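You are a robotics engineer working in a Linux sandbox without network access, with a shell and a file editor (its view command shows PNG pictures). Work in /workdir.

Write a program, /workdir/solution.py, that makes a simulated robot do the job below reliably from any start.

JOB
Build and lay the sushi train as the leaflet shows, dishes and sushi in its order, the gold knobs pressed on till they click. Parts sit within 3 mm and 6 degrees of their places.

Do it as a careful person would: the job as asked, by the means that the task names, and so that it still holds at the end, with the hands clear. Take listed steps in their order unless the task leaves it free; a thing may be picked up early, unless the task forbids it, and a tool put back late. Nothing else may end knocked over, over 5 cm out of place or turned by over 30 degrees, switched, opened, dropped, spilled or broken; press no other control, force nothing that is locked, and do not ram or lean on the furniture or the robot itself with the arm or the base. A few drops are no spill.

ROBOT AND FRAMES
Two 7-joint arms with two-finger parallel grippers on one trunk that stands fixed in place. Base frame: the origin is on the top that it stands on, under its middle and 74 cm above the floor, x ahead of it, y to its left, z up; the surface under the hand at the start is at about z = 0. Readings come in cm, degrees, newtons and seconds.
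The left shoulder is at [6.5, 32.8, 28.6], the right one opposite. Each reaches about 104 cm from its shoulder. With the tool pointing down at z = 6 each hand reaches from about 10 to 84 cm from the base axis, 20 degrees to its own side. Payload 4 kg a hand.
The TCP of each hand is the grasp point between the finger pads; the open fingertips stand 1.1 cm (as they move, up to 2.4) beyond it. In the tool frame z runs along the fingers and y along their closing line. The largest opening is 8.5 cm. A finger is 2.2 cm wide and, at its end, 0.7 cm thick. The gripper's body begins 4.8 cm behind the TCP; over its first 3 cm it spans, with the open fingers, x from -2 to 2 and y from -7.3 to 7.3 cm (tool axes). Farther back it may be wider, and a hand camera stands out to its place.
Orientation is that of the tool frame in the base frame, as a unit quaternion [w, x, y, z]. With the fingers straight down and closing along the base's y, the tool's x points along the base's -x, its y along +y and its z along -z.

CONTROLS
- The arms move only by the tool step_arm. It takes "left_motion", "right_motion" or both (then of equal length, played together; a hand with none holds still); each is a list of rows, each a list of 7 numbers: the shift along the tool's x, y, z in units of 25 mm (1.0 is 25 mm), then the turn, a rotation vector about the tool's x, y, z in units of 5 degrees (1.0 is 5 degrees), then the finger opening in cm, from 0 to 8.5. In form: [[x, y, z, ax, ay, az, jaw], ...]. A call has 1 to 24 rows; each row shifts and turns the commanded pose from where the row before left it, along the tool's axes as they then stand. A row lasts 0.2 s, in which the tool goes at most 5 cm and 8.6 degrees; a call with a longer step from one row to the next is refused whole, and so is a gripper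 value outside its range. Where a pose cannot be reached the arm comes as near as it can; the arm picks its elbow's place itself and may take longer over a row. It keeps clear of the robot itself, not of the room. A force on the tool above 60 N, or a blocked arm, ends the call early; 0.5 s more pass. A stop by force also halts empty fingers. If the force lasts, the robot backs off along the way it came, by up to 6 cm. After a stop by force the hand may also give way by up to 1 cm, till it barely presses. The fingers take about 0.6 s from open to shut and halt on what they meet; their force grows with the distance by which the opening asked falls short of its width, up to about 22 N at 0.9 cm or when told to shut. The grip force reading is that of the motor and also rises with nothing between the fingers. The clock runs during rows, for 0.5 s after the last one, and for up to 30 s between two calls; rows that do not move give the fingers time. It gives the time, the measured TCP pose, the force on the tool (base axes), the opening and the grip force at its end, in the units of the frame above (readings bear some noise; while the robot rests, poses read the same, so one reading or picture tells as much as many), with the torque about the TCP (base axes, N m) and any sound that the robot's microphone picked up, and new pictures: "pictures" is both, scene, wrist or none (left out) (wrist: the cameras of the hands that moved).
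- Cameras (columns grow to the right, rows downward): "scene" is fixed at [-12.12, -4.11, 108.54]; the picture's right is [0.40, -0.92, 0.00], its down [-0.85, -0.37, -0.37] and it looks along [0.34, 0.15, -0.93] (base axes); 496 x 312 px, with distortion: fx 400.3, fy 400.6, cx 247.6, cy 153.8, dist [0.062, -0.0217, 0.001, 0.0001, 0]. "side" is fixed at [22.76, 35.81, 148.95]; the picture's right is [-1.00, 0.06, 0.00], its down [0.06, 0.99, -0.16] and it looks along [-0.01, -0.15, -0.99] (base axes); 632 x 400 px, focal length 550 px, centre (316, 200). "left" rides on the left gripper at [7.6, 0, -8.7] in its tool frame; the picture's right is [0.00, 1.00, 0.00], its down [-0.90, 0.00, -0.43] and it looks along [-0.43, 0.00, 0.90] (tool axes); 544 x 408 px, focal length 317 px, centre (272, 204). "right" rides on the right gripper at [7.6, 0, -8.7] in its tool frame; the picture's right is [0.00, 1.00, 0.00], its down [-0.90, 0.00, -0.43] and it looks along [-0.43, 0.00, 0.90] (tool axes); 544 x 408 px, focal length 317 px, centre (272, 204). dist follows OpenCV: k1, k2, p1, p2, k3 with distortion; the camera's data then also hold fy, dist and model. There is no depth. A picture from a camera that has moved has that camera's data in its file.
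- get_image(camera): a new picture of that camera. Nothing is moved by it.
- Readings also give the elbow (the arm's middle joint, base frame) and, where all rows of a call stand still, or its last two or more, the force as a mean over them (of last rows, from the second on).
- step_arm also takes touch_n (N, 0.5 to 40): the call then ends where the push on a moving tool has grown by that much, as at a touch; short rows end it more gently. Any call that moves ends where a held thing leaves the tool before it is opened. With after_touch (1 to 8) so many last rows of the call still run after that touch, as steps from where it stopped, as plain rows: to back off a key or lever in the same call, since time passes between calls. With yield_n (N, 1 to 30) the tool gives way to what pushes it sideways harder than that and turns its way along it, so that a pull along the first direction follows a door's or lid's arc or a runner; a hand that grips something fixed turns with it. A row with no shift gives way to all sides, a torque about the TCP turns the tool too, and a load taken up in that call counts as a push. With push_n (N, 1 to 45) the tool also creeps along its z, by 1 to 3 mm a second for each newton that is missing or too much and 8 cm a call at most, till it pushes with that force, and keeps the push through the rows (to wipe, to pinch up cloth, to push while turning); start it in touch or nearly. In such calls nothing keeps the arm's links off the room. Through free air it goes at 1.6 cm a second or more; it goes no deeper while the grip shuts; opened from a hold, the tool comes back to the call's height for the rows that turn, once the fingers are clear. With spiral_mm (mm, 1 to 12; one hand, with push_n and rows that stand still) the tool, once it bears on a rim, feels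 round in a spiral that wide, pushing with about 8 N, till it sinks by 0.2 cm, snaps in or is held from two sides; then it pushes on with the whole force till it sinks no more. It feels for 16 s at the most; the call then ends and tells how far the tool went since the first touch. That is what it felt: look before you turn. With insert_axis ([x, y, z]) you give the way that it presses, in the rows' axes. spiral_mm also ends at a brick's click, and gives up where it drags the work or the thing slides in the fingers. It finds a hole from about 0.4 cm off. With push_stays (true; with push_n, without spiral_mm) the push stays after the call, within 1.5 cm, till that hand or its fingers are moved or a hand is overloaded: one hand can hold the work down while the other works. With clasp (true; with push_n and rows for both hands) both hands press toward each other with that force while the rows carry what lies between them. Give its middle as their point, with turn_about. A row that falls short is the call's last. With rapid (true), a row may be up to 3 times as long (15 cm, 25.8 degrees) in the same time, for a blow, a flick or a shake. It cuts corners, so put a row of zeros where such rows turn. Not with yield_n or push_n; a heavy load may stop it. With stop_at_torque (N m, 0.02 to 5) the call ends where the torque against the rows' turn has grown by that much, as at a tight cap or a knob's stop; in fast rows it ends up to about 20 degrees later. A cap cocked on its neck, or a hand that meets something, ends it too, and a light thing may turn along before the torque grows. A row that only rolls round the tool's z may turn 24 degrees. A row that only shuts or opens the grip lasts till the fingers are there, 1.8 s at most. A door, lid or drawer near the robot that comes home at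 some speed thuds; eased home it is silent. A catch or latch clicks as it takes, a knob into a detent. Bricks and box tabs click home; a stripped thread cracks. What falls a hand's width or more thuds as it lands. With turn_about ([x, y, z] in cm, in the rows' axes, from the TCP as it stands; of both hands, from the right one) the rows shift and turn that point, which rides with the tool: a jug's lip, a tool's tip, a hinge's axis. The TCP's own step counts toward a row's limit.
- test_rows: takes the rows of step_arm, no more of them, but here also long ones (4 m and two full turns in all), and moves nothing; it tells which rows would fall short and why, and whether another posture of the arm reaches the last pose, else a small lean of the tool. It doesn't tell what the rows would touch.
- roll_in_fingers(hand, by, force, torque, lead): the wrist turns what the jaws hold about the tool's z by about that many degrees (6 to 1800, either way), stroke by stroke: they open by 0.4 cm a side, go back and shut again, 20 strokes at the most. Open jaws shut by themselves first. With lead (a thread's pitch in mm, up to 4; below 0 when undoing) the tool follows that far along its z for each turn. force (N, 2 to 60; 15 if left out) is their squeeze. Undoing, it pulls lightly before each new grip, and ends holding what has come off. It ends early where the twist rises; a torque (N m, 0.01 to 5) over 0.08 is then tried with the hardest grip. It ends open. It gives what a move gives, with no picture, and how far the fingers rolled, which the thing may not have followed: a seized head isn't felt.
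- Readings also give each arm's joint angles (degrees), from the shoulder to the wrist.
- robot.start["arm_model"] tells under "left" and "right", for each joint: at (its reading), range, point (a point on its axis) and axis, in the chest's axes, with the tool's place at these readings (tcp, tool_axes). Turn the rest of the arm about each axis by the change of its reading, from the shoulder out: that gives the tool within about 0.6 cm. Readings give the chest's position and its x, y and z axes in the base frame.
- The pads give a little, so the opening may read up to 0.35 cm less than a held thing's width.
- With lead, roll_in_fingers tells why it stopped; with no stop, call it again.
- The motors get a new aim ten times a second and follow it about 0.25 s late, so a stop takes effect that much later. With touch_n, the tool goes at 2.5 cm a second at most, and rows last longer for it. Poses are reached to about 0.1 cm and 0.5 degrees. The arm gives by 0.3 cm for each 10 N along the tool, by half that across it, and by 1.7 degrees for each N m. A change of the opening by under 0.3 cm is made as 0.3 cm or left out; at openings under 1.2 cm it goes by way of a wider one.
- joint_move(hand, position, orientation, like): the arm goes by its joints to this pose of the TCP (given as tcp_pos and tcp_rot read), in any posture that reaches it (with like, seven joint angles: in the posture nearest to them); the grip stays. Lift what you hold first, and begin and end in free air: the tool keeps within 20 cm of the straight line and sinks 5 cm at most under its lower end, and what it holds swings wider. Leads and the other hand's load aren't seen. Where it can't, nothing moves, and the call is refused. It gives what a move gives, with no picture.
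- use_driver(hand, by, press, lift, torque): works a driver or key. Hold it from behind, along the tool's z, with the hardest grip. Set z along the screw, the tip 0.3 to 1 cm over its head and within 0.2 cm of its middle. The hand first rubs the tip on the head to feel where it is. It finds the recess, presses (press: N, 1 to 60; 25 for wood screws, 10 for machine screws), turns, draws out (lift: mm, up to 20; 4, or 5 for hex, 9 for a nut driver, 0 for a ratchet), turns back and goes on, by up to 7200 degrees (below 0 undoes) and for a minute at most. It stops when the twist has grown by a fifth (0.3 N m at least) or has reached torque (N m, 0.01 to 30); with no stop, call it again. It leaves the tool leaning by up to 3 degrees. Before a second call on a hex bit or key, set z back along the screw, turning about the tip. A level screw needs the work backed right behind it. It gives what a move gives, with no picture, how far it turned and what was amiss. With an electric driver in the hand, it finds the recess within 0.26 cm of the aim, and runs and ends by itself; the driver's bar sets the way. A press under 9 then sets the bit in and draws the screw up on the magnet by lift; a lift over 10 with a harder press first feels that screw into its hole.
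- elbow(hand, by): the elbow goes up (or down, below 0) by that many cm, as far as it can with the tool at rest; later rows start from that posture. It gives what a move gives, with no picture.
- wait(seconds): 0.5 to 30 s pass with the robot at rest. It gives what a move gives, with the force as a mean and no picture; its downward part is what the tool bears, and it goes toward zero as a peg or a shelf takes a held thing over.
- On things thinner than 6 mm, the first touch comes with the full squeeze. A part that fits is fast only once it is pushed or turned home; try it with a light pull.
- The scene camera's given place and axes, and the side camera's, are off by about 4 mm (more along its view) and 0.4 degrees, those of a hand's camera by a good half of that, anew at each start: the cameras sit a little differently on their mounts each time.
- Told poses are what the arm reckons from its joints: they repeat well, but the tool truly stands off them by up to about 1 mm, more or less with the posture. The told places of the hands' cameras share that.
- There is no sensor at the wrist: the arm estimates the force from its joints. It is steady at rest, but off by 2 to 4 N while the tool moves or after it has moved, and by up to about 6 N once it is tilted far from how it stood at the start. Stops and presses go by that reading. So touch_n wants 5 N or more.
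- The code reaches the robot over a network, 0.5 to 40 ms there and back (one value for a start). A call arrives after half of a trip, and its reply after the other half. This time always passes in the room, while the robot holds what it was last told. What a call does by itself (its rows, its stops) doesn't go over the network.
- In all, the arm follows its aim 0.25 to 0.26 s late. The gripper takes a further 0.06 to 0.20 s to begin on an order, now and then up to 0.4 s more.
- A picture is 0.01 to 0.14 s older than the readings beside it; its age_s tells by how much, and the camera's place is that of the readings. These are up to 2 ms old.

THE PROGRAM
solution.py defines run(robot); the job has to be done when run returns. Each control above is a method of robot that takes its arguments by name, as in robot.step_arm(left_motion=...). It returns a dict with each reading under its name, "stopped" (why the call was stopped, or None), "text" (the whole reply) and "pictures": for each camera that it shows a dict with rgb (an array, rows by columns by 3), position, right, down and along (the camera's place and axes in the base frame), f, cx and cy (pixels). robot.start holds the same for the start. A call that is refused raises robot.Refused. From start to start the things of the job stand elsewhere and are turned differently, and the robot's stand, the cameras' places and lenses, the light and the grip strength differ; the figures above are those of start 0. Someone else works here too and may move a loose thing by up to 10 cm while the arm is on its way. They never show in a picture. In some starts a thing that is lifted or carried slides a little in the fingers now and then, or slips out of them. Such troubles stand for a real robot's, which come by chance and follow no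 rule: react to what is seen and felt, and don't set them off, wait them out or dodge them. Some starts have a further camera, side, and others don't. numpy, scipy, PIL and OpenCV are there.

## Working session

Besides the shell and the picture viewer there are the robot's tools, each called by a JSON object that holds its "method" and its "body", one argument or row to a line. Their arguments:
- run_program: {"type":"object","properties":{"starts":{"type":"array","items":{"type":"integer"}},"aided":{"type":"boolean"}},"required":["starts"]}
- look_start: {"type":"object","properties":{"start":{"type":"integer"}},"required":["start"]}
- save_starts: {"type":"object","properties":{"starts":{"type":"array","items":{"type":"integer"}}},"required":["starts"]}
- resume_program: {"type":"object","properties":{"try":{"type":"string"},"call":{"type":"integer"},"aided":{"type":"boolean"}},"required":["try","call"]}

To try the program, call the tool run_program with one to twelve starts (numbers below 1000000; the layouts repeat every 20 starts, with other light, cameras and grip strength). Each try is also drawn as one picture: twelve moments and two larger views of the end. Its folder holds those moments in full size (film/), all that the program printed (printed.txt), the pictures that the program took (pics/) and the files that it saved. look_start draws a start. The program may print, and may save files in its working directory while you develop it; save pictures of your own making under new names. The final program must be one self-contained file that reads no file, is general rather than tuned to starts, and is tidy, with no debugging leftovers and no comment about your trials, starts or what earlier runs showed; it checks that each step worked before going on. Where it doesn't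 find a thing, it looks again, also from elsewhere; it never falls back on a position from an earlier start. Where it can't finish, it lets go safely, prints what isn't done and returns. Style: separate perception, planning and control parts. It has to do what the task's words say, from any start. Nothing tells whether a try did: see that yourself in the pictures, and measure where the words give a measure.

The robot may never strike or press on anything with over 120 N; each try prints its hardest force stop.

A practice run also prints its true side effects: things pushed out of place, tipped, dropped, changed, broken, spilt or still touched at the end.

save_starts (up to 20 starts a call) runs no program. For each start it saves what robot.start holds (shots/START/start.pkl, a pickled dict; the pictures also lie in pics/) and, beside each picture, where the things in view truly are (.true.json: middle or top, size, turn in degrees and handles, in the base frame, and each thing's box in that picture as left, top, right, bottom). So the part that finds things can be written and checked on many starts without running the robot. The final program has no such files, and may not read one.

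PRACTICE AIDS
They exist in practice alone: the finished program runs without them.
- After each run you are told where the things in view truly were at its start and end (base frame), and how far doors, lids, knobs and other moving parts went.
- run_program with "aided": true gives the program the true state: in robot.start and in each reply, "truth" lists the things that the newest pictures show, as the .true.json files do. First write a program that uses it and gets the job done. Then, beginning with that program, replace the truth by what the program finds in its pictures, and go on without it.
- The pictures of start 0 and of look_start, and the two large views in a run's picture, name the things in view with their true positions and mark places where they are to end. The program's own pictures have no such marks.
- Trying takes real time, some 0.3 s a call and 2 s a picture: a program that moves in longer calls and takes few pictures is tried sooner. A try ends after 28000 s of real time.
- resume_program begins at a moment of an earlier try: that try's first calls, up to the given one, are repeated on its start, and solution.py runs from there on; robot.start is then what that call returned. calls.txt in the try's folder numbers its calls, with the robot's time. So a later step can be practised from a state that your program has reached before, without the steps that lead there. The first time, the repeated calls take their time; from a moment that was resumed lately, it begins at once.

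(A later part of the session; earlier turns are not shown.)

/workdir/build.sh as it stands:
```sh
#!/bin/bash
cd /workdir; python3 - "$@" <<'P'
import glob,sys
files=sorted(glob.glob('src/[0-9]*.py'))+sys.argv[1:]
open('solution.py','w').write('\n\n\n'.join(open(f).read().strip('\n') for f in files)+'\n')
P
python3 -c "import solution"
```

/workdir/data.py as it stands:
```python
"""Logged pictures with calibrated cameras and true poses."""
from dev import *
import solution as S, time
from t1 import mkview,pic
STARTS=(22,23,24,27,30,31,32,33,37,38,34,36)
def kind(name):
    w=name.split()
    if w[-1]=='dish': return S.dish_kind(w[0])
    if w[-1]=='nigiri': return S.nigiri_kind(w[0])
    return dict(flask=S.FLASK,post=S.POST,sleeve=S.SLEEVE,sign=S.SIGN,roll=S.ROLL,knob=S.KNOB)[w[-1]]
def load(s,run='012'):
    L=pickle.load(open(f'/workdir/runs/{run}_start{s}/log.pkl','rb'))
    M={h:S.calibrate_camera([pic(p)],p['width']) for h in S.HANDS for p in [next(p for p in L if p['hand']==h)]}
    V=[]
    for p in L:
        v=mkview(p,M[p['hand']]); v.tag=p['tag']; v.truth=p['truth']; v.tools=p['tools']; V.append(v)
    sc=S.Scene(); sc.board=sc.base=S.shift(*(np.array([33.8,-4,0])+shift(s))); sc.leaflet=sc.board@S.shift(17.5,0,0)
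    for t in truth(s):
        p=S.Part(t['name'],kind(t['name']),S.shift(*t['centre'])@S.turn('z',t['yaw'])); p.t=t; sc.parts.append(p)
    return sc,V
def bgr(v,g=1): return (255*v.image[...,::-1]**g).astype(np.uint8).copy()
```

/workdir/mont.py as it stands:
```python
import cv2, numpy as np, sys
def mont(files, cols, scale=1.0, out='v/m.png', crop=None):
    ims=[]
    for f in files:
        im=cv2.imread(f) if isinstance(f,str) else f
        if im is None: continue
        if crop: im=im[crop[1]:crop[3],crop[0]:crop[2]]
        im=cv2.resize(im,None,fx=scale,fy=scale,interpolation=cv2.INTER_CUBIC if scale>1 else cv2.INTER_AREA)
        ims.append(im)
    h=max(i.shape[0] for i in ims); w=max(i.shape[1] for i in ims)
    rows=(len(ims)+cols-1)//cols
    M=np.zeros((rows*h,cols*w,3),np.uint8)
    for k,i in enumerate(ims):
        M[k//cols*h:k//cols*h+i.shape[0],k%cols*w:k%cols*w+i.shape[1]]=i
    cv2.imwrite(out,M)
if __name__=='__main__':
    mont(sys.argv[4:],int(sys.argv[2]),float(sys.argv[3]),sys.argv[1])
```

{"method": "resume_program", "body": {
  "try": "041_start1017",
  "call": 573
}}

```text
start 1017: the program ran to its end; ended at 1206 s after 54 calls; force stops 0; side effects: none; picture: runs/044_start1017/film.png
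truly, at the start (base frame, cm): mini soy flask middle [11.9, 20.0, 1.8], turned 149.0 degrees; sign post middle [31.8, 35.5, 7.1], turned -90.0 degrees; red post sleeve middle [25.5, 38.9, 3.2], turned 29.0 degrees; sign post middle [31.8, 29.3, 7.1], turned -90.0 degrees; red post sleeve middle [28.8, 42.8, 0.9], turned -166.0 degrees; slip-on sushi sign middle [25.1, 32.6, 4.0], turned -180.0 degrees; red footed dish middle [39.8, -33.8, 2.4], turned -18.0 degrees; egg nigiri middle [26.8, -39.2, 0.6], turned 1.0 degrees; blue footed dish middle [15.0, -35.5, 2.4], turned 142.0 degrees; carrot nigiri middle [42.4, 3.9, 2.5], turned -82.0 degrees; white footed dish middle [41.6, -20.2, 2.4], turned 51.0 degrees; seaweed roll middle [45.9, -26.7, 0.9], turned -90.0 degrees; green footed dish middle [19.2, -28.2, 2.4], turned 154.0 degrees; beetroot nigiri middle [38.8, -4.5, 2.5], turned 172.0 degrees; black footed dish middle [13.1, -14.9, 1.7], turned -58.0 degrees; cucumber nigiri middle [41.2, -39.5, 0.8], turned 156.0 degrees
truly, at the end (base frame, cm): mini soy flask middle [28.8, 1.0, 7.5], turned 89.0 degrees; red post sleeve middle [28.8, 8.8, 9.0], turned -124.0 degrees; red post sleeve middle [28.8, -6.8, 9.0], turned 155.0 degrees; slip-on sushi sign middle [28.8, 1.0, 12.8], turned 90.0 degrees; red footed dish middle [28.8, 13.8, 6.9], turned 132.0 degrees; egg nigiri middle [28.8, 13.6, 7.8], turned 90.0 degrees; blue footed dish middle [23.7, 7.0, 6.9], turned -8.0 degrees; carrot nigiri middle [23.7, 7.1, 7.8], turned -90.0 degrees; white footed dish middle [23.6, 1.1, 6.9], turned 171.0 degrees; seaweed roll middle [45.9, -26.9, 0.9], turned -89.0 degrees; green footed dish middle [23.6, -5.1, 6.9], turned 19.0 degrees; beetroot nigiri middle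 [38.8, -4.5, 2.5], turned 172.0 degrees; black footed dish middle [28.9, -11.8, 6.9], turned -48.0 degrees; gold post knob middle [28.8, 8.8, 16.4], turned -22.0 degrees; gold post knob middle [28.8, -6.8, 16.4], turned -92.0 degrees; sushi train leaflet middle [57.5, 4.7, 13.3], turned -87.0 degrees
7.7s ask 1.68 1.65 1.6 True 1.65 1.3 True 1.65 1.1 True
3.1s ask 1.61 1.61 1.2 True 1.61 1.6 True 1.61 1.7 True
3.4s ask 1.65 1.65 0.9 True 1.65 0.5 True 1.65 0.9 True
3.1s ask 1.61 1.61 1.5 True 1.61 1.6 True 1.61 1.7 True
3.2s ask 1.65 1.65 1.2 True 1.65 1.1 True 1.65 1.4 True
3.2s ask 1.61 1.61 1.8 True 1.61 1.8 True 1.61 1.6 True
2.9s ask 1.65 1.65 0.7 True 1.65 1.6 True 1.65 1.7 True
3.2s ask 1.61 1.61 1.9 True 1.61 2.0 True 1.61 1.7 True
```

```bash
cd /workdir && ./build.sh && awk 'length>120' solution.py; export OMP_NUM_THREADS=1 OPENBLAS_NUM_THREADS=1; python3 fake.py 17 2>&1 | tail -3; diff <(cat runs/041_start1017/solution.py) solution.py; rm -rf /tmp/src_045; cp -r src /tmp/src_045
```

```text
17 cpu57 clock906 soy flask:r10>10 left slee:l20>20 right sle:l22>60@[11. 27.] right sle:l10>10 sign:l10>10 red dish:r10>10 blue dish:r40>40 green dis:l10>10 black dis:l24>20@[-11. -21.] black dis:l10>10 egg sushi:r12>60@[ -1. -35.] egg sushi:r10>10 roll sush:r8>60@[ 11. -27.] beetroot :r0>0@[  5. -25.] cucumber :r40n>40
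1953c1953,1956
<         """Bring the jaws just clear of something soft, then close them by the smallest step that they make."""
---
>         """Bring the jaws just clear of something soft, then close them by the smallest step that they make.
> 
>         The jaws come to rest at certain openings only, so more and more leeway is given, first on the gentle side.
>         """
1955c1958
<         for _ in range(6):
---
>         for under, over in [(0.055, 0.055)] * 2 + [(0.055, 0.075)] * 3 + [(0.055, 0.105)] * 3 + [(0.095, 0.105)] * 3:
1958,1959c1961,1962
<             if abs(self.width(hand) - clear) < 0.055:
<                 self.set_jaw(hand, self.width(hand) - 0.24)
---
>             if -under < self.width(hand) - clear < over:
>                 self.set_jaw(hand, min(self.width(hand) - 0.24, width - 0.02))
```

{"method": "run_program", "body": {
  "starts": [1017,1057,1040,1041,1042,1043,1044,1045,1046,1047,1048,1051],
  "aided": false
}}

```text
start 1017: the program ran to its end; ended at 1248 s after 611 calls; force stops 0; side effects: none; picture: runs/045_start1017/film.png
truly, at the start (base frame, cm): mini soy flask middle [11.9, 20.0, 1.8], turned 149.0 degrees; sign post middle [31.8, 35.5, 7.1], turned -90.0 degrees; red post sleeve middle [25.5, 38.9, 3.2], turned 29.0 degrees; sign post middle [31.8, 29.3, 7.1], turned -90.0 degrees; red post sleeve middle [28.8, 42.8, 0.9], turned -166.0 degrees; slip-on sushi sign middle [25.1, 32.6, 4.0], turned -180.0 degrees; red footed dish middle [39.8, -33.8, 2.4], turned -18.0 degrees; egg nigiri middle [26.8, -39.2, 0.6], turned 1.0 degrees; blue footed dish middle [15.0, -35.5, 2.4], turned 142.0 degrees; carrot nigiri middle [42.4, 3.9, 2.5], turned -82.0 degrees; white footed dish middle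 [41.6, -20.2, 2.4], turned 51.0 degrees; seaweed roll middle [45.9, -26.7, 0.9], turned -90.0 degrees; green footed dish middle [19.2, -28.2, 2.4], turned 154.0 degrees; beetroot nigiri middle [38.8, -4.5, 2.5], turned 172.0 degrees; black footed dish middle [13.1, -14.9, 1.7], turned -58.0 degrees; cucumber nigiri middle [41.2, -39.5, 0.8], turned 156.0 degrees
truly, at the end (base frame, cm): mini soy flask middle [28.9, 1.0, 7.5], turned 104.0 degrees; sign post middle [28.8, -6.8, 11.1], turned -84.0 degrees; red post sleeve middle [28.8, -6.8, 9.0], turned -139.0 degrees; sign post middle [28.8, 8.8, 11.1], turned -92.0 degrees; red post sleeve middle [28.8, 8.8, 9.0], turned 126.0 degrees; slip-on sushi sign middle [28.8, 1.0, 12.8], turned 90.0 degrees; red footed dish middle [28.8, 13.8, 6.9], turned 132.0 degrees; egg nigiri middle [28.8, 13.8, 7.8], turned 90.0 degrees; blue footed dish middle [23.6, 7.0, 6.9], turned -7.0 degrees; carrot nigiri middle [23.6, 7.0, 7.8], turned -90.0 degrees; white footed dish middle [23.7, 1.0, 6.9], turned 155.0 degrees; seaweed roll middle [23.6, 1.0, 7.8], turned 154.0 degrees; green footed dish middle [23.6, -5.0, 6.9], turned 19.0 degrees; beetroot nigiri middle [23.5, -5.0, 7.8], turned -90.0 degrees; black footed dish middle [28.8, -11.7, 6.9], turned -48.0 degrees; cucumber nigiri middle [28.9, -11.6, 7.8], turned -90.0 degrees
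egg sushi: the egg sushi has slid in the fingers
the sushi train is built and laid

start 1057: the program ran to its end; ended at 1181 s after 588 calls; force stops 0; side effects: none; picture: runs/045_start1057/film.png
truly, at the start (base frame, cm): mini soy flask middle [11.9, 20.0, 1.8], turned 149.0 degrees; sign post middle [31.8, 35.5, 7.1], turned -90.0 degrees; red post sleeve middle [25.5, 38.9, 3.2], turned 29.0 degrees; sign post middle [31.8, 29.3, 7.1], turned -90.0 degrees; red post sleeve middle [28.8, 42.8, 0.9], turned -166.0 degrees; slip-on sushi sign middle [25.1, 32.6, 4.0], turned -180.0 degrees; red footed dish middle [39.8, -33.8, 2.4], turned -18.0 degrees; egg nigiri middle [26.8, -39.2, 0.6], turned 1.0 degrees; blue footed dish middle [15.0, -35.5, 2.4], turned 142.0 degrees; carrot nigiri middle [42.4, 3.9, 2.5], turned -82.0 degrees; white footed dish middle [41.6, -20.2, 2.4], turned 51.0 degrees; seaweed roll middle [45.9, -26.7, 0.9], turned -90.0 degrees; green footed dish middle [19.2, -28.2, 2.4], turned 154.0 degrees; beetroot nigiri middle [38.8, -4.5, 2.5], turned 172.0 degrees; black footed dish middle [13.1, -14.9, 1.7], turned -58.0 degrees; cucumber nigiri middle [41.2, -39.5, 0.8], turned 156.0 degrees
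truly, at the end (base frame, cm): mini soy flask middle [28.7, 1.0, 7.5], turned 104.0 degrees; sign post middle [28.8, 8.8, 11.1], turned -175.0 degrees; red post sleeve middle [28.8, 8.8, 9.0], turned -124.0 degrees; sign post middle [28.8, -6.8, 11.1], turned -165.0 degrees; red post sleeve middle [28.8, -6.8, 9.0], turned 126.0 degrees; slip-on sushi sign middle [28.8, 1.0, 12.8], turned 90.0 degrees; red footed dish middle [28.8, 13.8, 6.9], turned 133.0 degrees; egg nigiri middle [28.7, 13.8, 7.8], turned 90.0 degrees; blue footed dish middle [23.6, 7.1, 6.9], turned -7.0 degrees; carrot nigiri middle [23.5, 7.0, 7.8], turned -91.0 degrees; white footed dish middle [23.6, 1.0, 6.9], turned 171.0 degrees; seaweed roll middle [23.6, 1.0, 7.8], turned -176.0 degrees; green footed dish middle [23.5, -5.0, 6.9], turned 19.0 degrees; beetroot nigiri middle [23.6, -4.9, 7.8], turned -90.0 degrees; black footed dish middle [28.7, -11.8, 6.9], turned 98.0 degrees; cucumber nigiri middle [28.8, -11.6, 7.8], turned 90.0 degrees
the sushi train is built and laid

start 1040: the program ran to its end; ended at 949 s after 471 calls; force stops 0; side effects: none; picture: runs/045_start1040/film.png
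truly, at the start (base frame, cm): mini soy flask middle [22.0, 12.5, 3.5], turned 50.0 degrees; sign post middle [36.8, 40.5, 7.1], turned -90.0 degrees; red post sleeve middle [40.2, 43.0, 3.2], turned 179.0 degrees; sign post middle [36.8, 34.3, 7.1], turned -90.0 degrees; red post sleeve middle [33.7, 44.8, 3.2], turned 67.0 degrees; slip-on sushi sign middle [46.1, 43.0, 4.0], turned -104.0 degrees; red footed dish middle [31.9, -26.0, 2.4], turned 104.0 degrees; egg nigiri middle [38.8, -21.7, 2.5], turned -145.0 degrees; blue footed dish middle [17.5, -0.4, 1.1], turned -70.0 degrees; carrot nigiri middle [46.7, -7.0, 2.5], turned 169.0 degrees; white footed dish middle [37.8, -14.7, 2.4], turned -131.0 degrees; seaweed roll middle [48.4, -28.8, 2.5], turned -65.0 degrees; green footed dish middle [24.3, -14.0, 2.4], turned -7.0 degrees; beetroot nigiri middle [43.9, -16.0, 2.5], turned -13.0 degrees; black footed dish middle [18.1, -18.9, 1.7], turned -149.0 degrees; cucumber nigiri middle [43.5, -28.9, 2.5], turned 76.0 degrees
truly, at the end (base frame, cm): mini soy flask middle [33.8, 6.0, 7.5], turned 50.0 degrees; sign post middle [33.8, -1.8, 11.1], turned -103.0 degrees; red post sleeve middle [33.8, -1.8, 9.0], turned 137.0 degrees; sign post middle [33.8, 13.8, 11.1], turned -93.0 degrees; red post sleeve middle [33.8, 13.8, 9.0], turned 57.0 degrees; slip-on sushi sign middle [33.8, 6.0, 12.8], turned -90.0 degrees; red footed dish middle [33.8, 18.8, 6.9], turned 179.0 degrees; egg nigiri middle [33.8, 18.6, 7.8], turned 90.0 degrees; blue footed dish middle [28.5, 12.1, 6.9], turned 60.0 degrees; carrot nigiri middle [28.5, 12.0, 7.8], turned -91.0 degrees; white footed dish middle [28.6, 6.0, 6.9], turned 4.0 degrees; seaweed roll middle [28.6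, 6.0, 7.8], turned 70.0 degrees; green footed dish middle [28.5, 0.0, 6.9], turned 112.0 degrees; beetroot nigiri middle [28.5, 0.1, 7.8], turned 91.0 degrees; black footed dish middle [33.9, -6.7, 6.9], turned 99.0 degrees; cucumber nigiri middle [33.8, -6.6, 7.8], turned -90.0 degrees
the sushi train is built and laid

start 1041: the program ran to its end; ended at 1029 s after 519 calls; force stops 0; side effects: none; picture: runs/045_start1041/film.png
truly, at the start (base frame, cm): mini soy flask middle [21.4, 15.2, 3.5], turned 28.0 degrees; sign post middle [36.8, 30.5, 7.1], turned -90.0 degrees; red post sleeve middle [40.8, 26.5, 3.2], turned -115.0 degrees; sign post middle [36.8, 24.3, 7.1], turned -90.0 degrees; red post sleeve middle [29.6, 26.3, 3.2], turned -25.0 degrees; slip-on sushi sign middle [45.5, 29.0, 4.0], turned 82.0 degrees; red footed dish middle [46.1, -35.2, 2.4], turned 52.0 degrees; egg nigiri middle [43.8, -28.8, 2.5], turned 42.0 degrees; blue footed dish middle [21.1, -29.8, 2.4], turned -14.0 degrees; carrot nigiri middle [28.7, -26.3, 2.5], turned -110.0 degrees; white footed dish middle [45.2, -7.4, 2.4], turned 113.0 degrees; seaweed roll middle [43.6, -40.8, 2.5], turned 165.0 degrees; green footed dish middle [18.1, -21.0, 1.7], turned 16.0 degrees; beetroot nigiri middle [44.5, -21.3, 2.5], turned -87.0 degrees; black footed dish middle [19.2, -44.3, 1.1], turned -27.0 degrees; cucumber nigiri middle [37.2, -44.7, 0.8], turned 136.0 degrees
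truly, at the end (base frame, cm): mini soy flask middle [33.9, -4.0, 7.5], turned 42.0 degrees; sign post middle [33.8, 3.8, 11.1], turned -90.0 degrees; red post sleeve middle [33.8, -11.8, 9.0], turned 149.0 degrees; sign post middle [33.8, -11.8, 11.1], turned -164.0 degrees; red post sleeve middle [33.8, 3.8, 9.0], turned -135.0 degrees; slip-on sushi sign middle [33.7, -3.9, 12.8], turned -90.0 degrees; red footed dish middle [33.9, 8.7, 6.9], turned -143.0 degrees; egg nigiri middle [33.8, 8.7, 7.8], turned -90.0 degrees; blue footed dish middle [28.6, 1.9, 6.9], turned -148.0 degrees; carrot nigiri middle [28.7, 2.0, 7.8], turned -90.0 degrees; white footed dish middle [28.6, -3.9, 6.9], turned -23.0 degrees; seaweed roll middle [28.6, -4.0, 7.8], turned -150.0 degrees; green footed dish middle [28.6, -10.0, 6.9], turned 180.0 degrees; beetroot nigiri middle [28.6, -10.0, 7.8], turned -90.0 degrees; black footed dish middle [33.9, -16.6, 6.9], turned 50.0 degrees; cucumber nigiri middle [33.8, -16.7, 7.8], turned 91.0 degrees
soy flask: the soy flask has slid in the fingers
black dish: the fingers missed the black dish
the sushi train is built and laid

start 1042: the program ran to its end; ended at 1018 s after 524 calls; force stops 0; side effects: none; picture: runs/045_start1042/film.png
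truly, at the start (base frame, cm): mini soy flask middle [20.9, 9.4, 3.5], turned -149.0 degrees; sign post middle [36.8, 40.5, 7.1], turned -90.0 degrees; red post sleeve middle [41.7, 42.1, 3.2], turned 32.0 degrees; sign post middle [36.8, 34.3, 7.1], turned -90.0 degrees; red post sleeve middle [34.6, 46.6, 0.9], turned 0.0 degrees; slip-on sushi sign middle [50.0, 33.5, 3.8], turned 5.0 degrees; red footed dish middle [46.9, -33.7, 1.7], turned -7.0 degrees; egg nigiri middle [36.3, -25.0, 2.5], turned -164.0 degrees; blue footed dish middle [17.5, -29.4, 1.1], turned 25.0 degrees; carrot nigiri middle [41.2, -15.9, 2.5], turned 86.0 degrees; white footed dish middle [45.0, -3.0, 2.4], turned -152.0 degrees; seaweed roll middle [35.9, -19.8, 2.5], turned 44.0 degrees; green footed dish middle [25.6, -13.6, 2.4], turned 10.0 degrees; beetroot nigiri middle [47.4, 6.9, 2.5], turned 55.0 degrees; black footed dish middle [19.2, -4.4, 2.4], turned 15.0 degrees; cucumber nigiri middle [45.5, -18.6, 2.5], turned -124.0 degrees
truly, at the end (base frame, cm): mini soy flask middle [33.8, 6.0, 7.5], turned -135.0 degrees; sign post middle [33.8, -1.8, 11.1], turned -104.0 degrees; red post sleeve middle [33.8, -1.8, 9.0], turned 61.0 degrees; sign post middle [33.8, 13.8, 11.1], turned -164.0 degrees; red post sleeve middle [33.8, 13.8, 9.0], turned -80.0 degrees; slip-on sushi sign middle [33.8, 6.0, 12.8], turned 90.0 degrees; red footed dish middle [33.9, 18.8, 6.9], turned -148.0 degrees; egg nigiri middle [33.8, 18.7, 7.8], turned -90.0 degrees; blue footed dish middle [28.6, 12.1, 6.9], turned -174.0 degrees; carrot nigiri middle [28.6, 12.0, 7.8], turned 90.0 degrees; white footed dish middle [28.6, 6.1, 6.9], turned -3.0 degrees; seaweed roll middle [28.6, 6.1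, 7.8], turned 44.0 degrees; green footed dish middle [28.6, 0.0, 6.9], turned 137.0 degrees; beetroot nigiri middle [28.7, 0.0, 7.8], turned 90.0 degrees; black footed dish middle [33.7, -6.6, 6.9], turned -90.0 degrees; cucumber nigiri middle [33.8, -6.6, 7.8], turned -89.0 degrees
blue dish: the blue dish has slipped out of the fingers
the sushi train is built and laid

start 1043: the program ran to its end; ended at 1263 s after 625 calls; force stops 0; side effects: none; picture: runs/045_start1043/film.png
truly, at the start (base frame, cm): mini soy flask middle [16.3, 22.4, 1.0], turned 91.0 degrees; sign post middle [36.8, 30.5, 7.1], turned -90.0 degrees; red post sleeve middle [31.1, 36.1, 1.5], turned 169.0 degrees; sign post middle [36.8, 24.3, 7.1], turned -90.0 degrees; red post sleeve middle [36.2, 38.7, 0.9], turned 171.0 degrees; slip-on sushi sign middle [48.3, 24.3, 4.0], turned -153.0 degrees; red footed dish middle [45.7, -39.5, 2.4], turned -102.0 degrees; egg nigiri middle [44.3, -32.1, 2.5], turned -15.0 degrees; blue footed dish middle [20.9, -36.9, 2.4], turned 156.0 degrees; carrot nigiri middle [49.8, -11.0, 0.6], turned 91.0 degrees; white footed dish middle [32.8, -24.5, 2.4], turned -90.0 degrees; seaweed roll middle [50.7, -31.7, 0.9], turned -92.0 degrees; green footed dish middle [22.1, -19.4, 2.4], turned 179.0 degrees; beetroot nigiri middle [44.3, -18.1, 2.5], turned -68.0 degrees; black footed dish middle [19.3, -42.8, 2.4], turned 100.0 degrees; cucumber nigiri middle [42.7, -29.0, 2.5], turned 8.0 degrees
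truly, at the end (base frame, cm): mini soy flask middle [33.8, -3.9, 7.5], turned 36.0 degrees; sign post middle [33.8, 3.8, 11.1], turned -169.0 degrees; red post sleeve middle [33.8, 3.8, 9.0], turned -50.0 degrees; sign post middle [33.8, -11.8, 11.1], turned -141.0 degrees; red post sleeve middle [33.8, -11.8, 9.0], turned -85.0 degrees; slip-on sushi sign middle [33.8, -3.9, 12.8], turned 90.0 degrees; red footed dish middle [33.7, 8.8, 6.9], turned -163.0 degrees; egg nigiri middle [33.8, 8.6, 7.8], turned -90.0 degrees; blue footed dish middle [28.6, 1.9, 6.9], turned -54.0 degrees; carrot nigiri middle [28.6, 1.9, 7.8], turned 90.0 degrees; white footed dish middle [28.5, -4.0, 6.9], turned -121.0 degrees; seaweed roll middle [28.7, -4.0, 7.8], turned -19.0 degrees; green footed dish middle [28.6, -10.0, 6.9], turned 119.0 degrees; beetroot nigiri middle [28.6, -10.1, 7.8], turned 90.0 degrees; black footed dish middle [33.9, -16.7, 6.9], turned 85.0 degrees; cucumber nigiri middle [33.8, -16.7, 7.8], turned -90.0 degrees
white dish: the white dish has slid in the fingers
beetroot sushi: the beetroot sushi has slipped out of the fingers
the sushi train is built and laid

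start 1044: the program ran to its end; ended at 1079 s after 538 calls; force stops 0; side effects: none; picture: runs/045_start1044/film.png
truly, at the start (base frame, cm): mini soy flask middle [20.5, 41.1, 3.5], turned -100.0 degrees; sign post middle [31.8, 45.5, 7.1], turned -90.0 degrees; red post sleeve middle [32.8, 34.6, 3.2], turned -75.0 degrees; sign post middle [31.8, 39.3, 7.1], turned -90.0 degrees; red post sleeve middle [30.6, 42.8, 3.2], turned -168.0 degrees; slip-on sushi sign middle [32.2, 53.2, 0.8], turned 177.0 degrees; red footed dish middle [32.6, -16.7, 2.4], turned -78.0 degrees; blue footed dish middle [12.5, -5.2, 1.1], turned 48.0 degrees; carrot nigiri middle [40.7, -4.7, 2.5], turned 25.0 degrees; white footed dish middle [27.8, -9.5, 2.4], turned -90.0 degrees; green footed dish middle [12.5, -24.8, 1.1], turned -1.0 degrees; beetroot nigiri middle [39.2, 5.5, 2.5], turned -14.0 degrees; black footed dish middle [21.8, -9.3, 2.4], turned -96.0 degrees; cucumber nigiri middle [38.2, -14.1, 2.5], turned 130.0 degrees; gold post knob middle [29.2, 29.5, 2.8], turned -135.0 degrees; gold post knob middle [33.1, 30.4, 2.8], turned 88.0 degrees
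truly, at the end (base frame, cm): mini soy flask middle [28.7, 11.0, 7.5], turned 155.0 degrees; sign post middle [28.8, 18.8, 11.1], turned 165.0 degrees; red post sleeve middle [28.7, 3.2, 9.0], turned 175.0 degrees; sign post middle [28.7, 3.2, 11.1], turned -108.0 degrees; red post sleeve middle [28.8, 18.8, 9.0], turned -18.0 degrees; slip-on sushi sign middle [28.8, 11.0, 12.8], turned -90.0 degrees; red footed dish middle [28.8, 23.8, 6.9], turned -79.0 degrees; egg nigiri middle [28.8, 23.8, 7.8], turned 90.0 degrees; blue footed dish middle [23.5, 17.1, 6.9], turned -148.0 degrees; carrot nigiri middle [23.6, 16.9, 7.8], turned 90.0 degrees; white footed dish middle [23.5, 11.0, 6.9], turned 30.0 degrees; seaweed roll middle [23.6, 11.0, 7.8], turned 126.0 degrees; green footed dish middle [23.6, 5.0, 6.9], turned 137.0 degrees; beetroot nigiri middle [23.5, 5.1, 7.8], turned 91.0 degrees; black footed dish middle [28.8, -1.6, 6.9], turned -171.0 degrees; cucumber nigiri middle [28.7, -1.7, 7.8], turned -90.0 degrees
the sushi train is built and laid

start 1045: the program ran to its end; ended at 1094 s after 521 calls; force stops 0; side effects: none; picture: runs/045_start1045/film.png
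truly, at the start (base frame, cm): mini soy flask middle [18.6, 27.3, 3.5], turned -132.0 degrees; sign post middle [31.8, 30.5, 7.1], turned -90.0 degrees; red post sleeve middle [26.8, 34.1, 3.2], turned -75.0 degrees; sign post middle [31.8, 24.3, 7.1], turned -90.0 degrees; red post sleeve middle [34.0, 20.3, 3.2], turned -90.0 degrees; slip-on sushi sign middle [39.8, 33.6, 4.0], turned -49.0 degrees; red footed dish middle [40.1, -37.2, 2.4], turned -70.0 degrees; blue footed dish middle [14.2, -22.4, 2.4], turned 175.0 degrees; carrot nigiri middle [40.9, -26.4, 2.5], turned -110.0 degrees; white footed dish middle [40.2, -9.1, 2.4], turned -65.0 degrees; green footed dish middle [14.5, -31.1, 2.4], turned 54.0 degrees; beetroot nigiri middle [28.2, -25.1, 2.5], turned -54.0 degrees; black footed dish middle [17.2, -14.4, 2.4], turned -91.0 degrees; cucumber nigiri middle [31.9, -40.5, 2.5], turned 0.0 degrees; gold post knob middle [27.5, 14.3, 2.8], turned -148.0 degrees; gold post knob middle [41.2, 16.4, 2.8], turned -52.0 degrees
truly, at the end (base frame, cm): mini soy flask middle [28.7, -4.0, 7.5], turned -131.0 degrees; sign post middle [28.8, 3.8, 11.1], turned -87.0 degrees; red post sleeve middle [28.8, 3.8, 9.0], turned 104.0 degrees; sign post middle [28.8, -11.8, 11.1], turned -104.0 degrees; red post sleeve middle [28.8, -11.8, 9.0], turned -146.0 degrees; slip-on sushi sign middle [28.8, -4.0, 12.8], turned -90.0 degrees; red footed dish middle [28.8, 8.7, 6.9], turned 95.0 degrees; egg nigiri middle [28.8, 8.7, 7.8], turned 91.0 degrees; blue footed dish middle [23.6, 2.1, 6.9], turned 11.0 degrees; carrot nigiri middle [23.6, 2.0, 7.8], turned -89.0 degrees; white footed dish middle [23.6, -4.1, 6.9], turned 145.0 degrees; seaweed roll middle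 [23.7, -4.0, 7.8], turned -154.0 degrees; green footed dish middle [23.7, -10.0, 6.9], turned -67.0 degrees; beetroot nigiri middle [23.6, -10.0, 7.8], turned -90.0 degrees; black footed dish middle [28.9, -16.7, 6.9], turned -133.0 degrees; cucumber nigiri middle [28.9, -16.7, 7.8], turned -90.0 degrees
left knob: the left knob has slid in the fingers
green dish: the green dish has slid in the fingers
black dish: the black dish is not where it was seen
the sushi train is built and laid

start 1046: the program ran to its end; ended at 953 s after 472 calls; force stops 0; side effects: none; picture: runs/045_start1046/film.png
truly, at the start (base frame, cm): mini soy flask middle [28.7, 20.5, 3.5], turned -112.0 degrees; sign post middle [36.8, 25.5, 7.1], turned -90.0 degrees; red post sleeve middle [33.7, 16.1, 3.2], turned -113.0 degrees; sign post middle [36.8, 19.3, 7.1], turned -90.0 degrees; red post sleeve middle [33.7, 20.1, 3.2], turned 37.0 degrees; slip-on sushi sign middle [47.2, 21.0, 4.0], turned -132.0 degrees; red footed dish middle [46.8, -38.4, 2.4], turned 60.0 degrees; egg nigiri middle [47.5, -45.4, 2.5], turned -53.0 degrees; blue footed dish middle [19.0, -30.9, 2.4], turned 139.0 degrees; carrot nigiri middle [46.1, -20.0, 2.5], turned 154.0 degrees; white footed dish middle [33.1, -31.2, 2.4], turned 21.0 degrees; seaweed roll middle [41.6, -43.8, 2.5], turned -4.0 degrees; green footed dish middle [23.5, -46.0, 2.4], turned -4.0 degrees; beetroot nigiri middle [45.6, -7.7, 2.5], turned 151.0 degrees; black footed dish middle [18.1, -22.9, 1.7], turned -81.0 degrees; cucumber nigiri middle [30.2, -46.4, 2.5], turned 163.0 degrees
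truly, at the end (base frame, cm): mini soy flask middle [33.8, -8.9, 7.5], turned 164.0 degrees; sign post middle [33.8, -16.8, 11.1], turned -89.0 degrees; red post sleeve middle [33.8, -16.8, 9.0], turned 162.0 degrees; sign post middle [33.8, -1.2, 11.1], turned -87.0 degrees; red post sleeve middle [33.8, -1.2, 9.0], turned 18.0 degrees; slip-on sushi sign middle [33.8, -9.0, 12.8], turned -90.0 degrees; red footed dish middle [33.9, 3.7, 6.9], turned -134.0 degrees; blue footed dish middle [28.6, -3.1, 6.9], turned 19.0 degrees; carrot nigiri middle [28.6, -2.9, 7.8], turned -90.0 degrees; white footed dish middle [28.6, -9.0, 6.9], turned -159.0 degrees; seaweed roll middle [28.6, -9.0, 7.8], turned 132.0 degrees; green footed dish middle [28.5, -14.9, 6.9], turned 176.0 degrees; beetroot nigiri middle [28.6, -15.0, 7.8], turned 90.0 degrees; black footed dish middle [33.9, -21.8, 6.9], turned -71.0 degrees; cucumber nigiri middle [33.7, -21.7, 7.8], turned 90.0 degrees; gold post knob middle [33.8, -1.2, 16.4], turned 55.0 degrees
soy flask: the soy flask is not where it was seen
the sushi train is built and laid

start 1047: the program ran to its end; ended at 951 s after 478 calls; force stops 0; side effects: none; picture: runs/045_start1047/film.png
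truly, at the start (base frame, cm): mini soy flask middle [17.7, -4.4, 1.8], turned -116.0 degrees; sign post middle [36.8, 30.5, 7.1], turned -90.0 degrees; red post sleeve middle [32.1, 25.5, 3.2], turned -74.0 degrees; sign post middle [36.8, 24.3, 7.1], turned -90.0 degrees; red post sleeve middle [30.5, 36.7, 1.5], turned -41.0 degrees; slip-on sushi sign middle [47.2, 27.6, 4.0], turned 49.0 degrees; red footed dish middle [49.5, -33.5, 1.7], turned -67.0 degrees; egg nigiri middle [29.5, -40.9, 2.5], turned 114.0 degrees; blue footed dish middle [22.7, 8.4, 2.4], turned -179.0 degrees; carrot nigiri middle [45.5, -1.3, 2.5], turned 168.0 degrees; white footed dish middle [44.9, -11.3, 2.4], turned -170.0 degrees; seaweed roll middle [42.7, -40.5, 2.5], turned -96.0 degrees; green footed dish middle [18.0, -43.0, 1.7], turned 32.0 degrees; beetroot nigiri middle [36.0, -25.8, 2.5], turned 31.0 degrees; black footed dish middle [21.5, -21.2, 2.4], turned -118.0 degrees; cucumber nigiri middle [41.6, -31.5, 2.5], turned -30.0 degrees
truly, at the end (base frame, cm): mini soy flask middle [33.7, -4.0, 7.5], turned -85.0 degrees; sign post middle [33.8, -11.8, 11.1], turned -118.0 degrees; red post sleeve middle [33.8, -11.8, 9.0], turned 151.0 degrees; sign post middle [33.8, 3.8, 11.1], turned -91.0 degrees; red post sleeve middle [33.8, 3.8, 9.0], turned -13.0 degrees; slip-on sushi sign middle [33.8, -4.0, 12.8], turned 90.0 degrees; red footed dish middle [33.7, 8.7, 6.9], turned -146.0 degrees; egg nigiri middle [33.8, 8.7, 7.8], turned -90.0 degrees; blue footed dish middle [28.5, 2.1, 6.9], turned 166.0 degrees; carrot nigiri middle [28.5, 2.0, 7.8], turned 90.0 degrees; white footed dish middle [28.5, -4.0, 6.9], turned 41.0 degrees; seaweed roll middle [28.6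, -4.1, 7.8], turned -21.0 degrees; green footed dish middle [28.6, -9.9, 6.9], turned 116.0 degrees; beetroot nigiri middle [28.6, -10.0, 7.8], turned 90.0 degrees; black footed dish middle [33.9, -16.7, 6.9], turned 167.0 degrees; cucumber nigiri middle [33.8, -16.7, 7.8], turned 90.0 degrees
the sushi train is built and laid

start 1048: the program ran to its end; ended at 912 s after 469 calls; force stops 0; side effects: none; picture: runs/045_start1048/film.png
truly, at the start (base frame, cm): mini soy flask middle [9.1, 11.1, 1.8], turned 13.0 degrees; sign post middle [36.8, 30.5, 7.1], turned -90.0 degrees; red post sleeve middle [47.5, 19.1, 3.2], turned 81.0 degrees; sign post middle [36.8, 24.3, 7.1], turned -90.0 degrees; red post sleeve middle [41.0, 27.2, 3.2], turned -167.0 degrees; slip-on sushi sign middle [46.0, 34.2, 4.0], turned -77.0 degrees; red footed dish middle [45.1, -39.6, 2.4], turned -73.0 degrees; egg nigiri middle [32.0, -35.8, 2.5], turned -174.0 degrees; blue footed dish middle [20.0, -40.8, 2.4], turned 97.0 degrees; carrot nigiri middle [46.4, -20.4, 2.5], turned -162.0 degrees; white footed dish middle [36.8, -24.0, 2.4], turned -30.0 degrees; seaweed roll middle [47.6, -29.1, 2.5], turned -51.0 degrees; green footed dish middle [22.3, -20.6, 2.4], turned 91.0 degrees; beetroot nigiri middle [45.2, -24.5, 2.5], turned -55.0 degrees; black footed dish middle [28.3, -25.1, 2.4], turned 51.0 degrees; cucumber nigiri middle [43.3, -28.9, 2.5], turned -99.0 degrees
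truly, at the end (base frame, cm): mini soy flask middle [33.8, -3.9, 7.5], turned -64.0 degrees; sign post middle [33.8, -11.8, 11.1], turned 141.0 degrees; red post sleeve middle [33.8, -11.8, 9.0], turned 8.0 degrees; sign post middle [33.8, 3.8, 11.1], turned -151.0 degrees; red post sleeve middle [33.8, 3.9, 9.0], turned -170.0 degrees; slip-on sushi sign middle [33.8, -3.9, 12.8], turned -90.0 degrees; red footed dish middle [33.8, 8.8, 6.9], turned -104.0 degrees; egg nigiri middle [33.7, 8.8, 7.8], turned -90.0 degrees; blue footed dish middle [28.6, 2.0, 6.9], turned -38.0 degrees; carrot nigiri middle [28.5, 2.0, 7.8], turned -90.0 degrees; white footed dish middle [28.5, -4.0, 6.9], turned 75.0 degrees; seaweed roll middle [28.6, -4.0, 7.8], turned 83.0 degrees; green footed dish middle [28.5, -10.0, 6.9], turned -133.0 degrees; beetroot nigiri middle [28.6, -10.0, 7.8], turned 90.0 degrees; black footed dish middle [33.8, -16.7, 6.9], turned -25.0 degrees; cucumber nigiri middle [33.8, -16.6, 7.8], turned 90.0 degrees
red dish: the red dish has slipped out of the fingers
the sushi train is built and laid

start 1051: the program ran to its end; ended at 1026 s after 517 calls; force stops 0; side effects: none; picture: runs/045_start1051/film.png
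truly, at the start (base frame, cm): mini soy flask middle [22.7, 11.0, 3.5], turned -142.0 degrees; sign post middle [36.8, 30.5, 7.1], turned -90.0 degrees; red post sleeve middle [30.3, 30.5, 3.2], turned -90.0 degrees; sign post middle [36.8, 24.3, 7.1], turned -90.0 degrees; red post sleeve middle [34.3, 37.4, 0.9], turned -28.0 degrees; slip-on sushi sign middle [48.4, 29.8, 4.0], turned -39.0 degrees; red footed dish middle [48.3, -39.6, 2.4], turned -42.0 degrees; egg nigiri middle [38.6, -32.2, 2.5], turned -53.0 degrees; blue footed dish middle [24.7, -43.9, 1.6], turned 174.0 degrees; carrot nigiri middle [35.0, -24.0, 2.5], turned 42.0 degrees; white footed dish middle [45.2, -24.0, 2.4], turned 124.0 degrees; seaweed roll middle [37.0, -41.4, 2.5], turned 75.0 degrees; green footed dish middle [20.7, -37.1, 2.4], turned 26.0 degrees; beetroot nigiri middle [46.5, -5.6, 2.5], turned 167.0 degrees; black footed dish middle [21.4, -7.5, 2.4], turned -62.0 degrees; cucumber nigiri middle [41.7, -44.9, 0.6], turned 0.0 degrees
truly, at the end (base frame, cm): mini soy flask middle [33.7, -4.0, 7.5], turned -112.0 degrees; sign post middle [33.8, -11.8, 11.1], turned 167.0 degrees; red post sleeve middle [33.8, -11.8, 9.0], turned 177.0 degrees; sign post middle [33.8, 3.8, 11.1], turned -88.0 degrees; red post sleeve middle [33.8, 3.8, 9.0], turned -71.0 degrees; slip-on sushi sign middle [33.8, -4.0, 12.8], turned -90.0 degrees; red footed dish middle [33.7, 8.7, 6.9], turned -71.0 degrees; egg nigiri middle [33.8, 8.6, 7.8], turned 90.0 degrees; blue footed dish middle [28.6, 2.1, 6.9], turned -115.0 degrees; carrot nigiri middle [28.6, 2.0, 7.8], turned 90.0 degrees; white footed dish middle [28.5, -3.9, 6.9], turned -70.0 degrees; seaweed roll middle [28.6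, -4.0, 7.8], turned -150.0 degrees; green footed dish middle [28.7, -10.0, 6.9], turned -169.0 degrees; beetroot nigiri middle [28.6, -10.0, 7.8], turned -91.0 degrees; black footed dish middle [33.9, -16.8, 6.9], turned 118.0 degrees; cucumber nigiri middle [33.8, -16.7, 7.8], turned -90.0 degrees
the sushi train is built and laid
```

```bash
cd /workdir; ls runs/045_start1046 runs/045_start1046/film; ls runs/045_start1046/pics | tail -8
```

```text
runs/045_start1046:
calls.txt
film
film.png
pics
printed.txt
solution.py

runs/045_start1046/film:
00_0s.png
01_42s.png
02_81s.png
03_119s.png
04_174s.png
05_245s.png
06_305s.png
07_422s.png
08_590s.png
09_771s.png
10_858s.png
11_953s.png
509_right.json
509_right.png
514_right.json
514_right.png
518_left.json
518_left.png
520_left.json
520_left.png
```

View /workdir/runs/045_start1046/film.png

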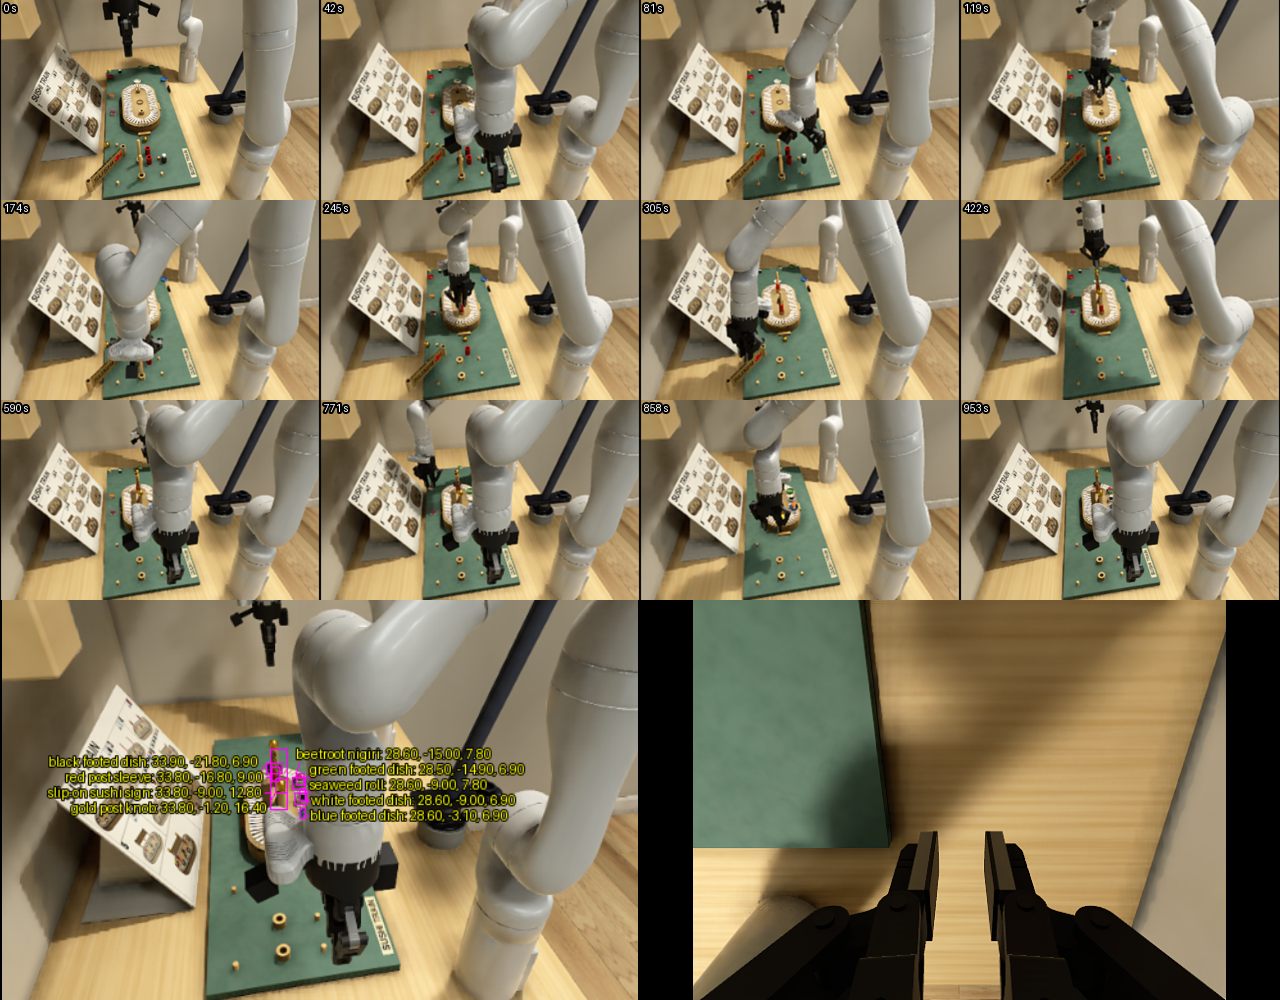

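```bash
cd /workdir && cat > t66.py <<'E'
import glob, sys, cv2, json, numpy as np
from mont import mont
run = sys.argv[1]
ims = []
for d in sorted(glob.glob(f'runs/{run}_start*')):
    fs = sorted(glob.glob(d + '/pics/*.png'), key=lambda f: int(f.split('/')[-1].split('_')[0]))
    for f in fs[-2:][:int(sys.argv[2]) if len(sys.argv) > 2 else 1]:
        im = cv2.imread(f)[::-1, ::-1].copy()
        cv2.putText(im, d[-4:] + ' ' + f.split('/')[-1], (5, 20), 0, 0.6, (0, 255, 255), 2); ims.append(im)
mont(ims, 4, 0.9)
E
python3 t66.py 045; python3 mont.py v/n.png 2 1.5 runs/045_start1046/pics/{518,520}_left.png
```

```text
(no output)
```

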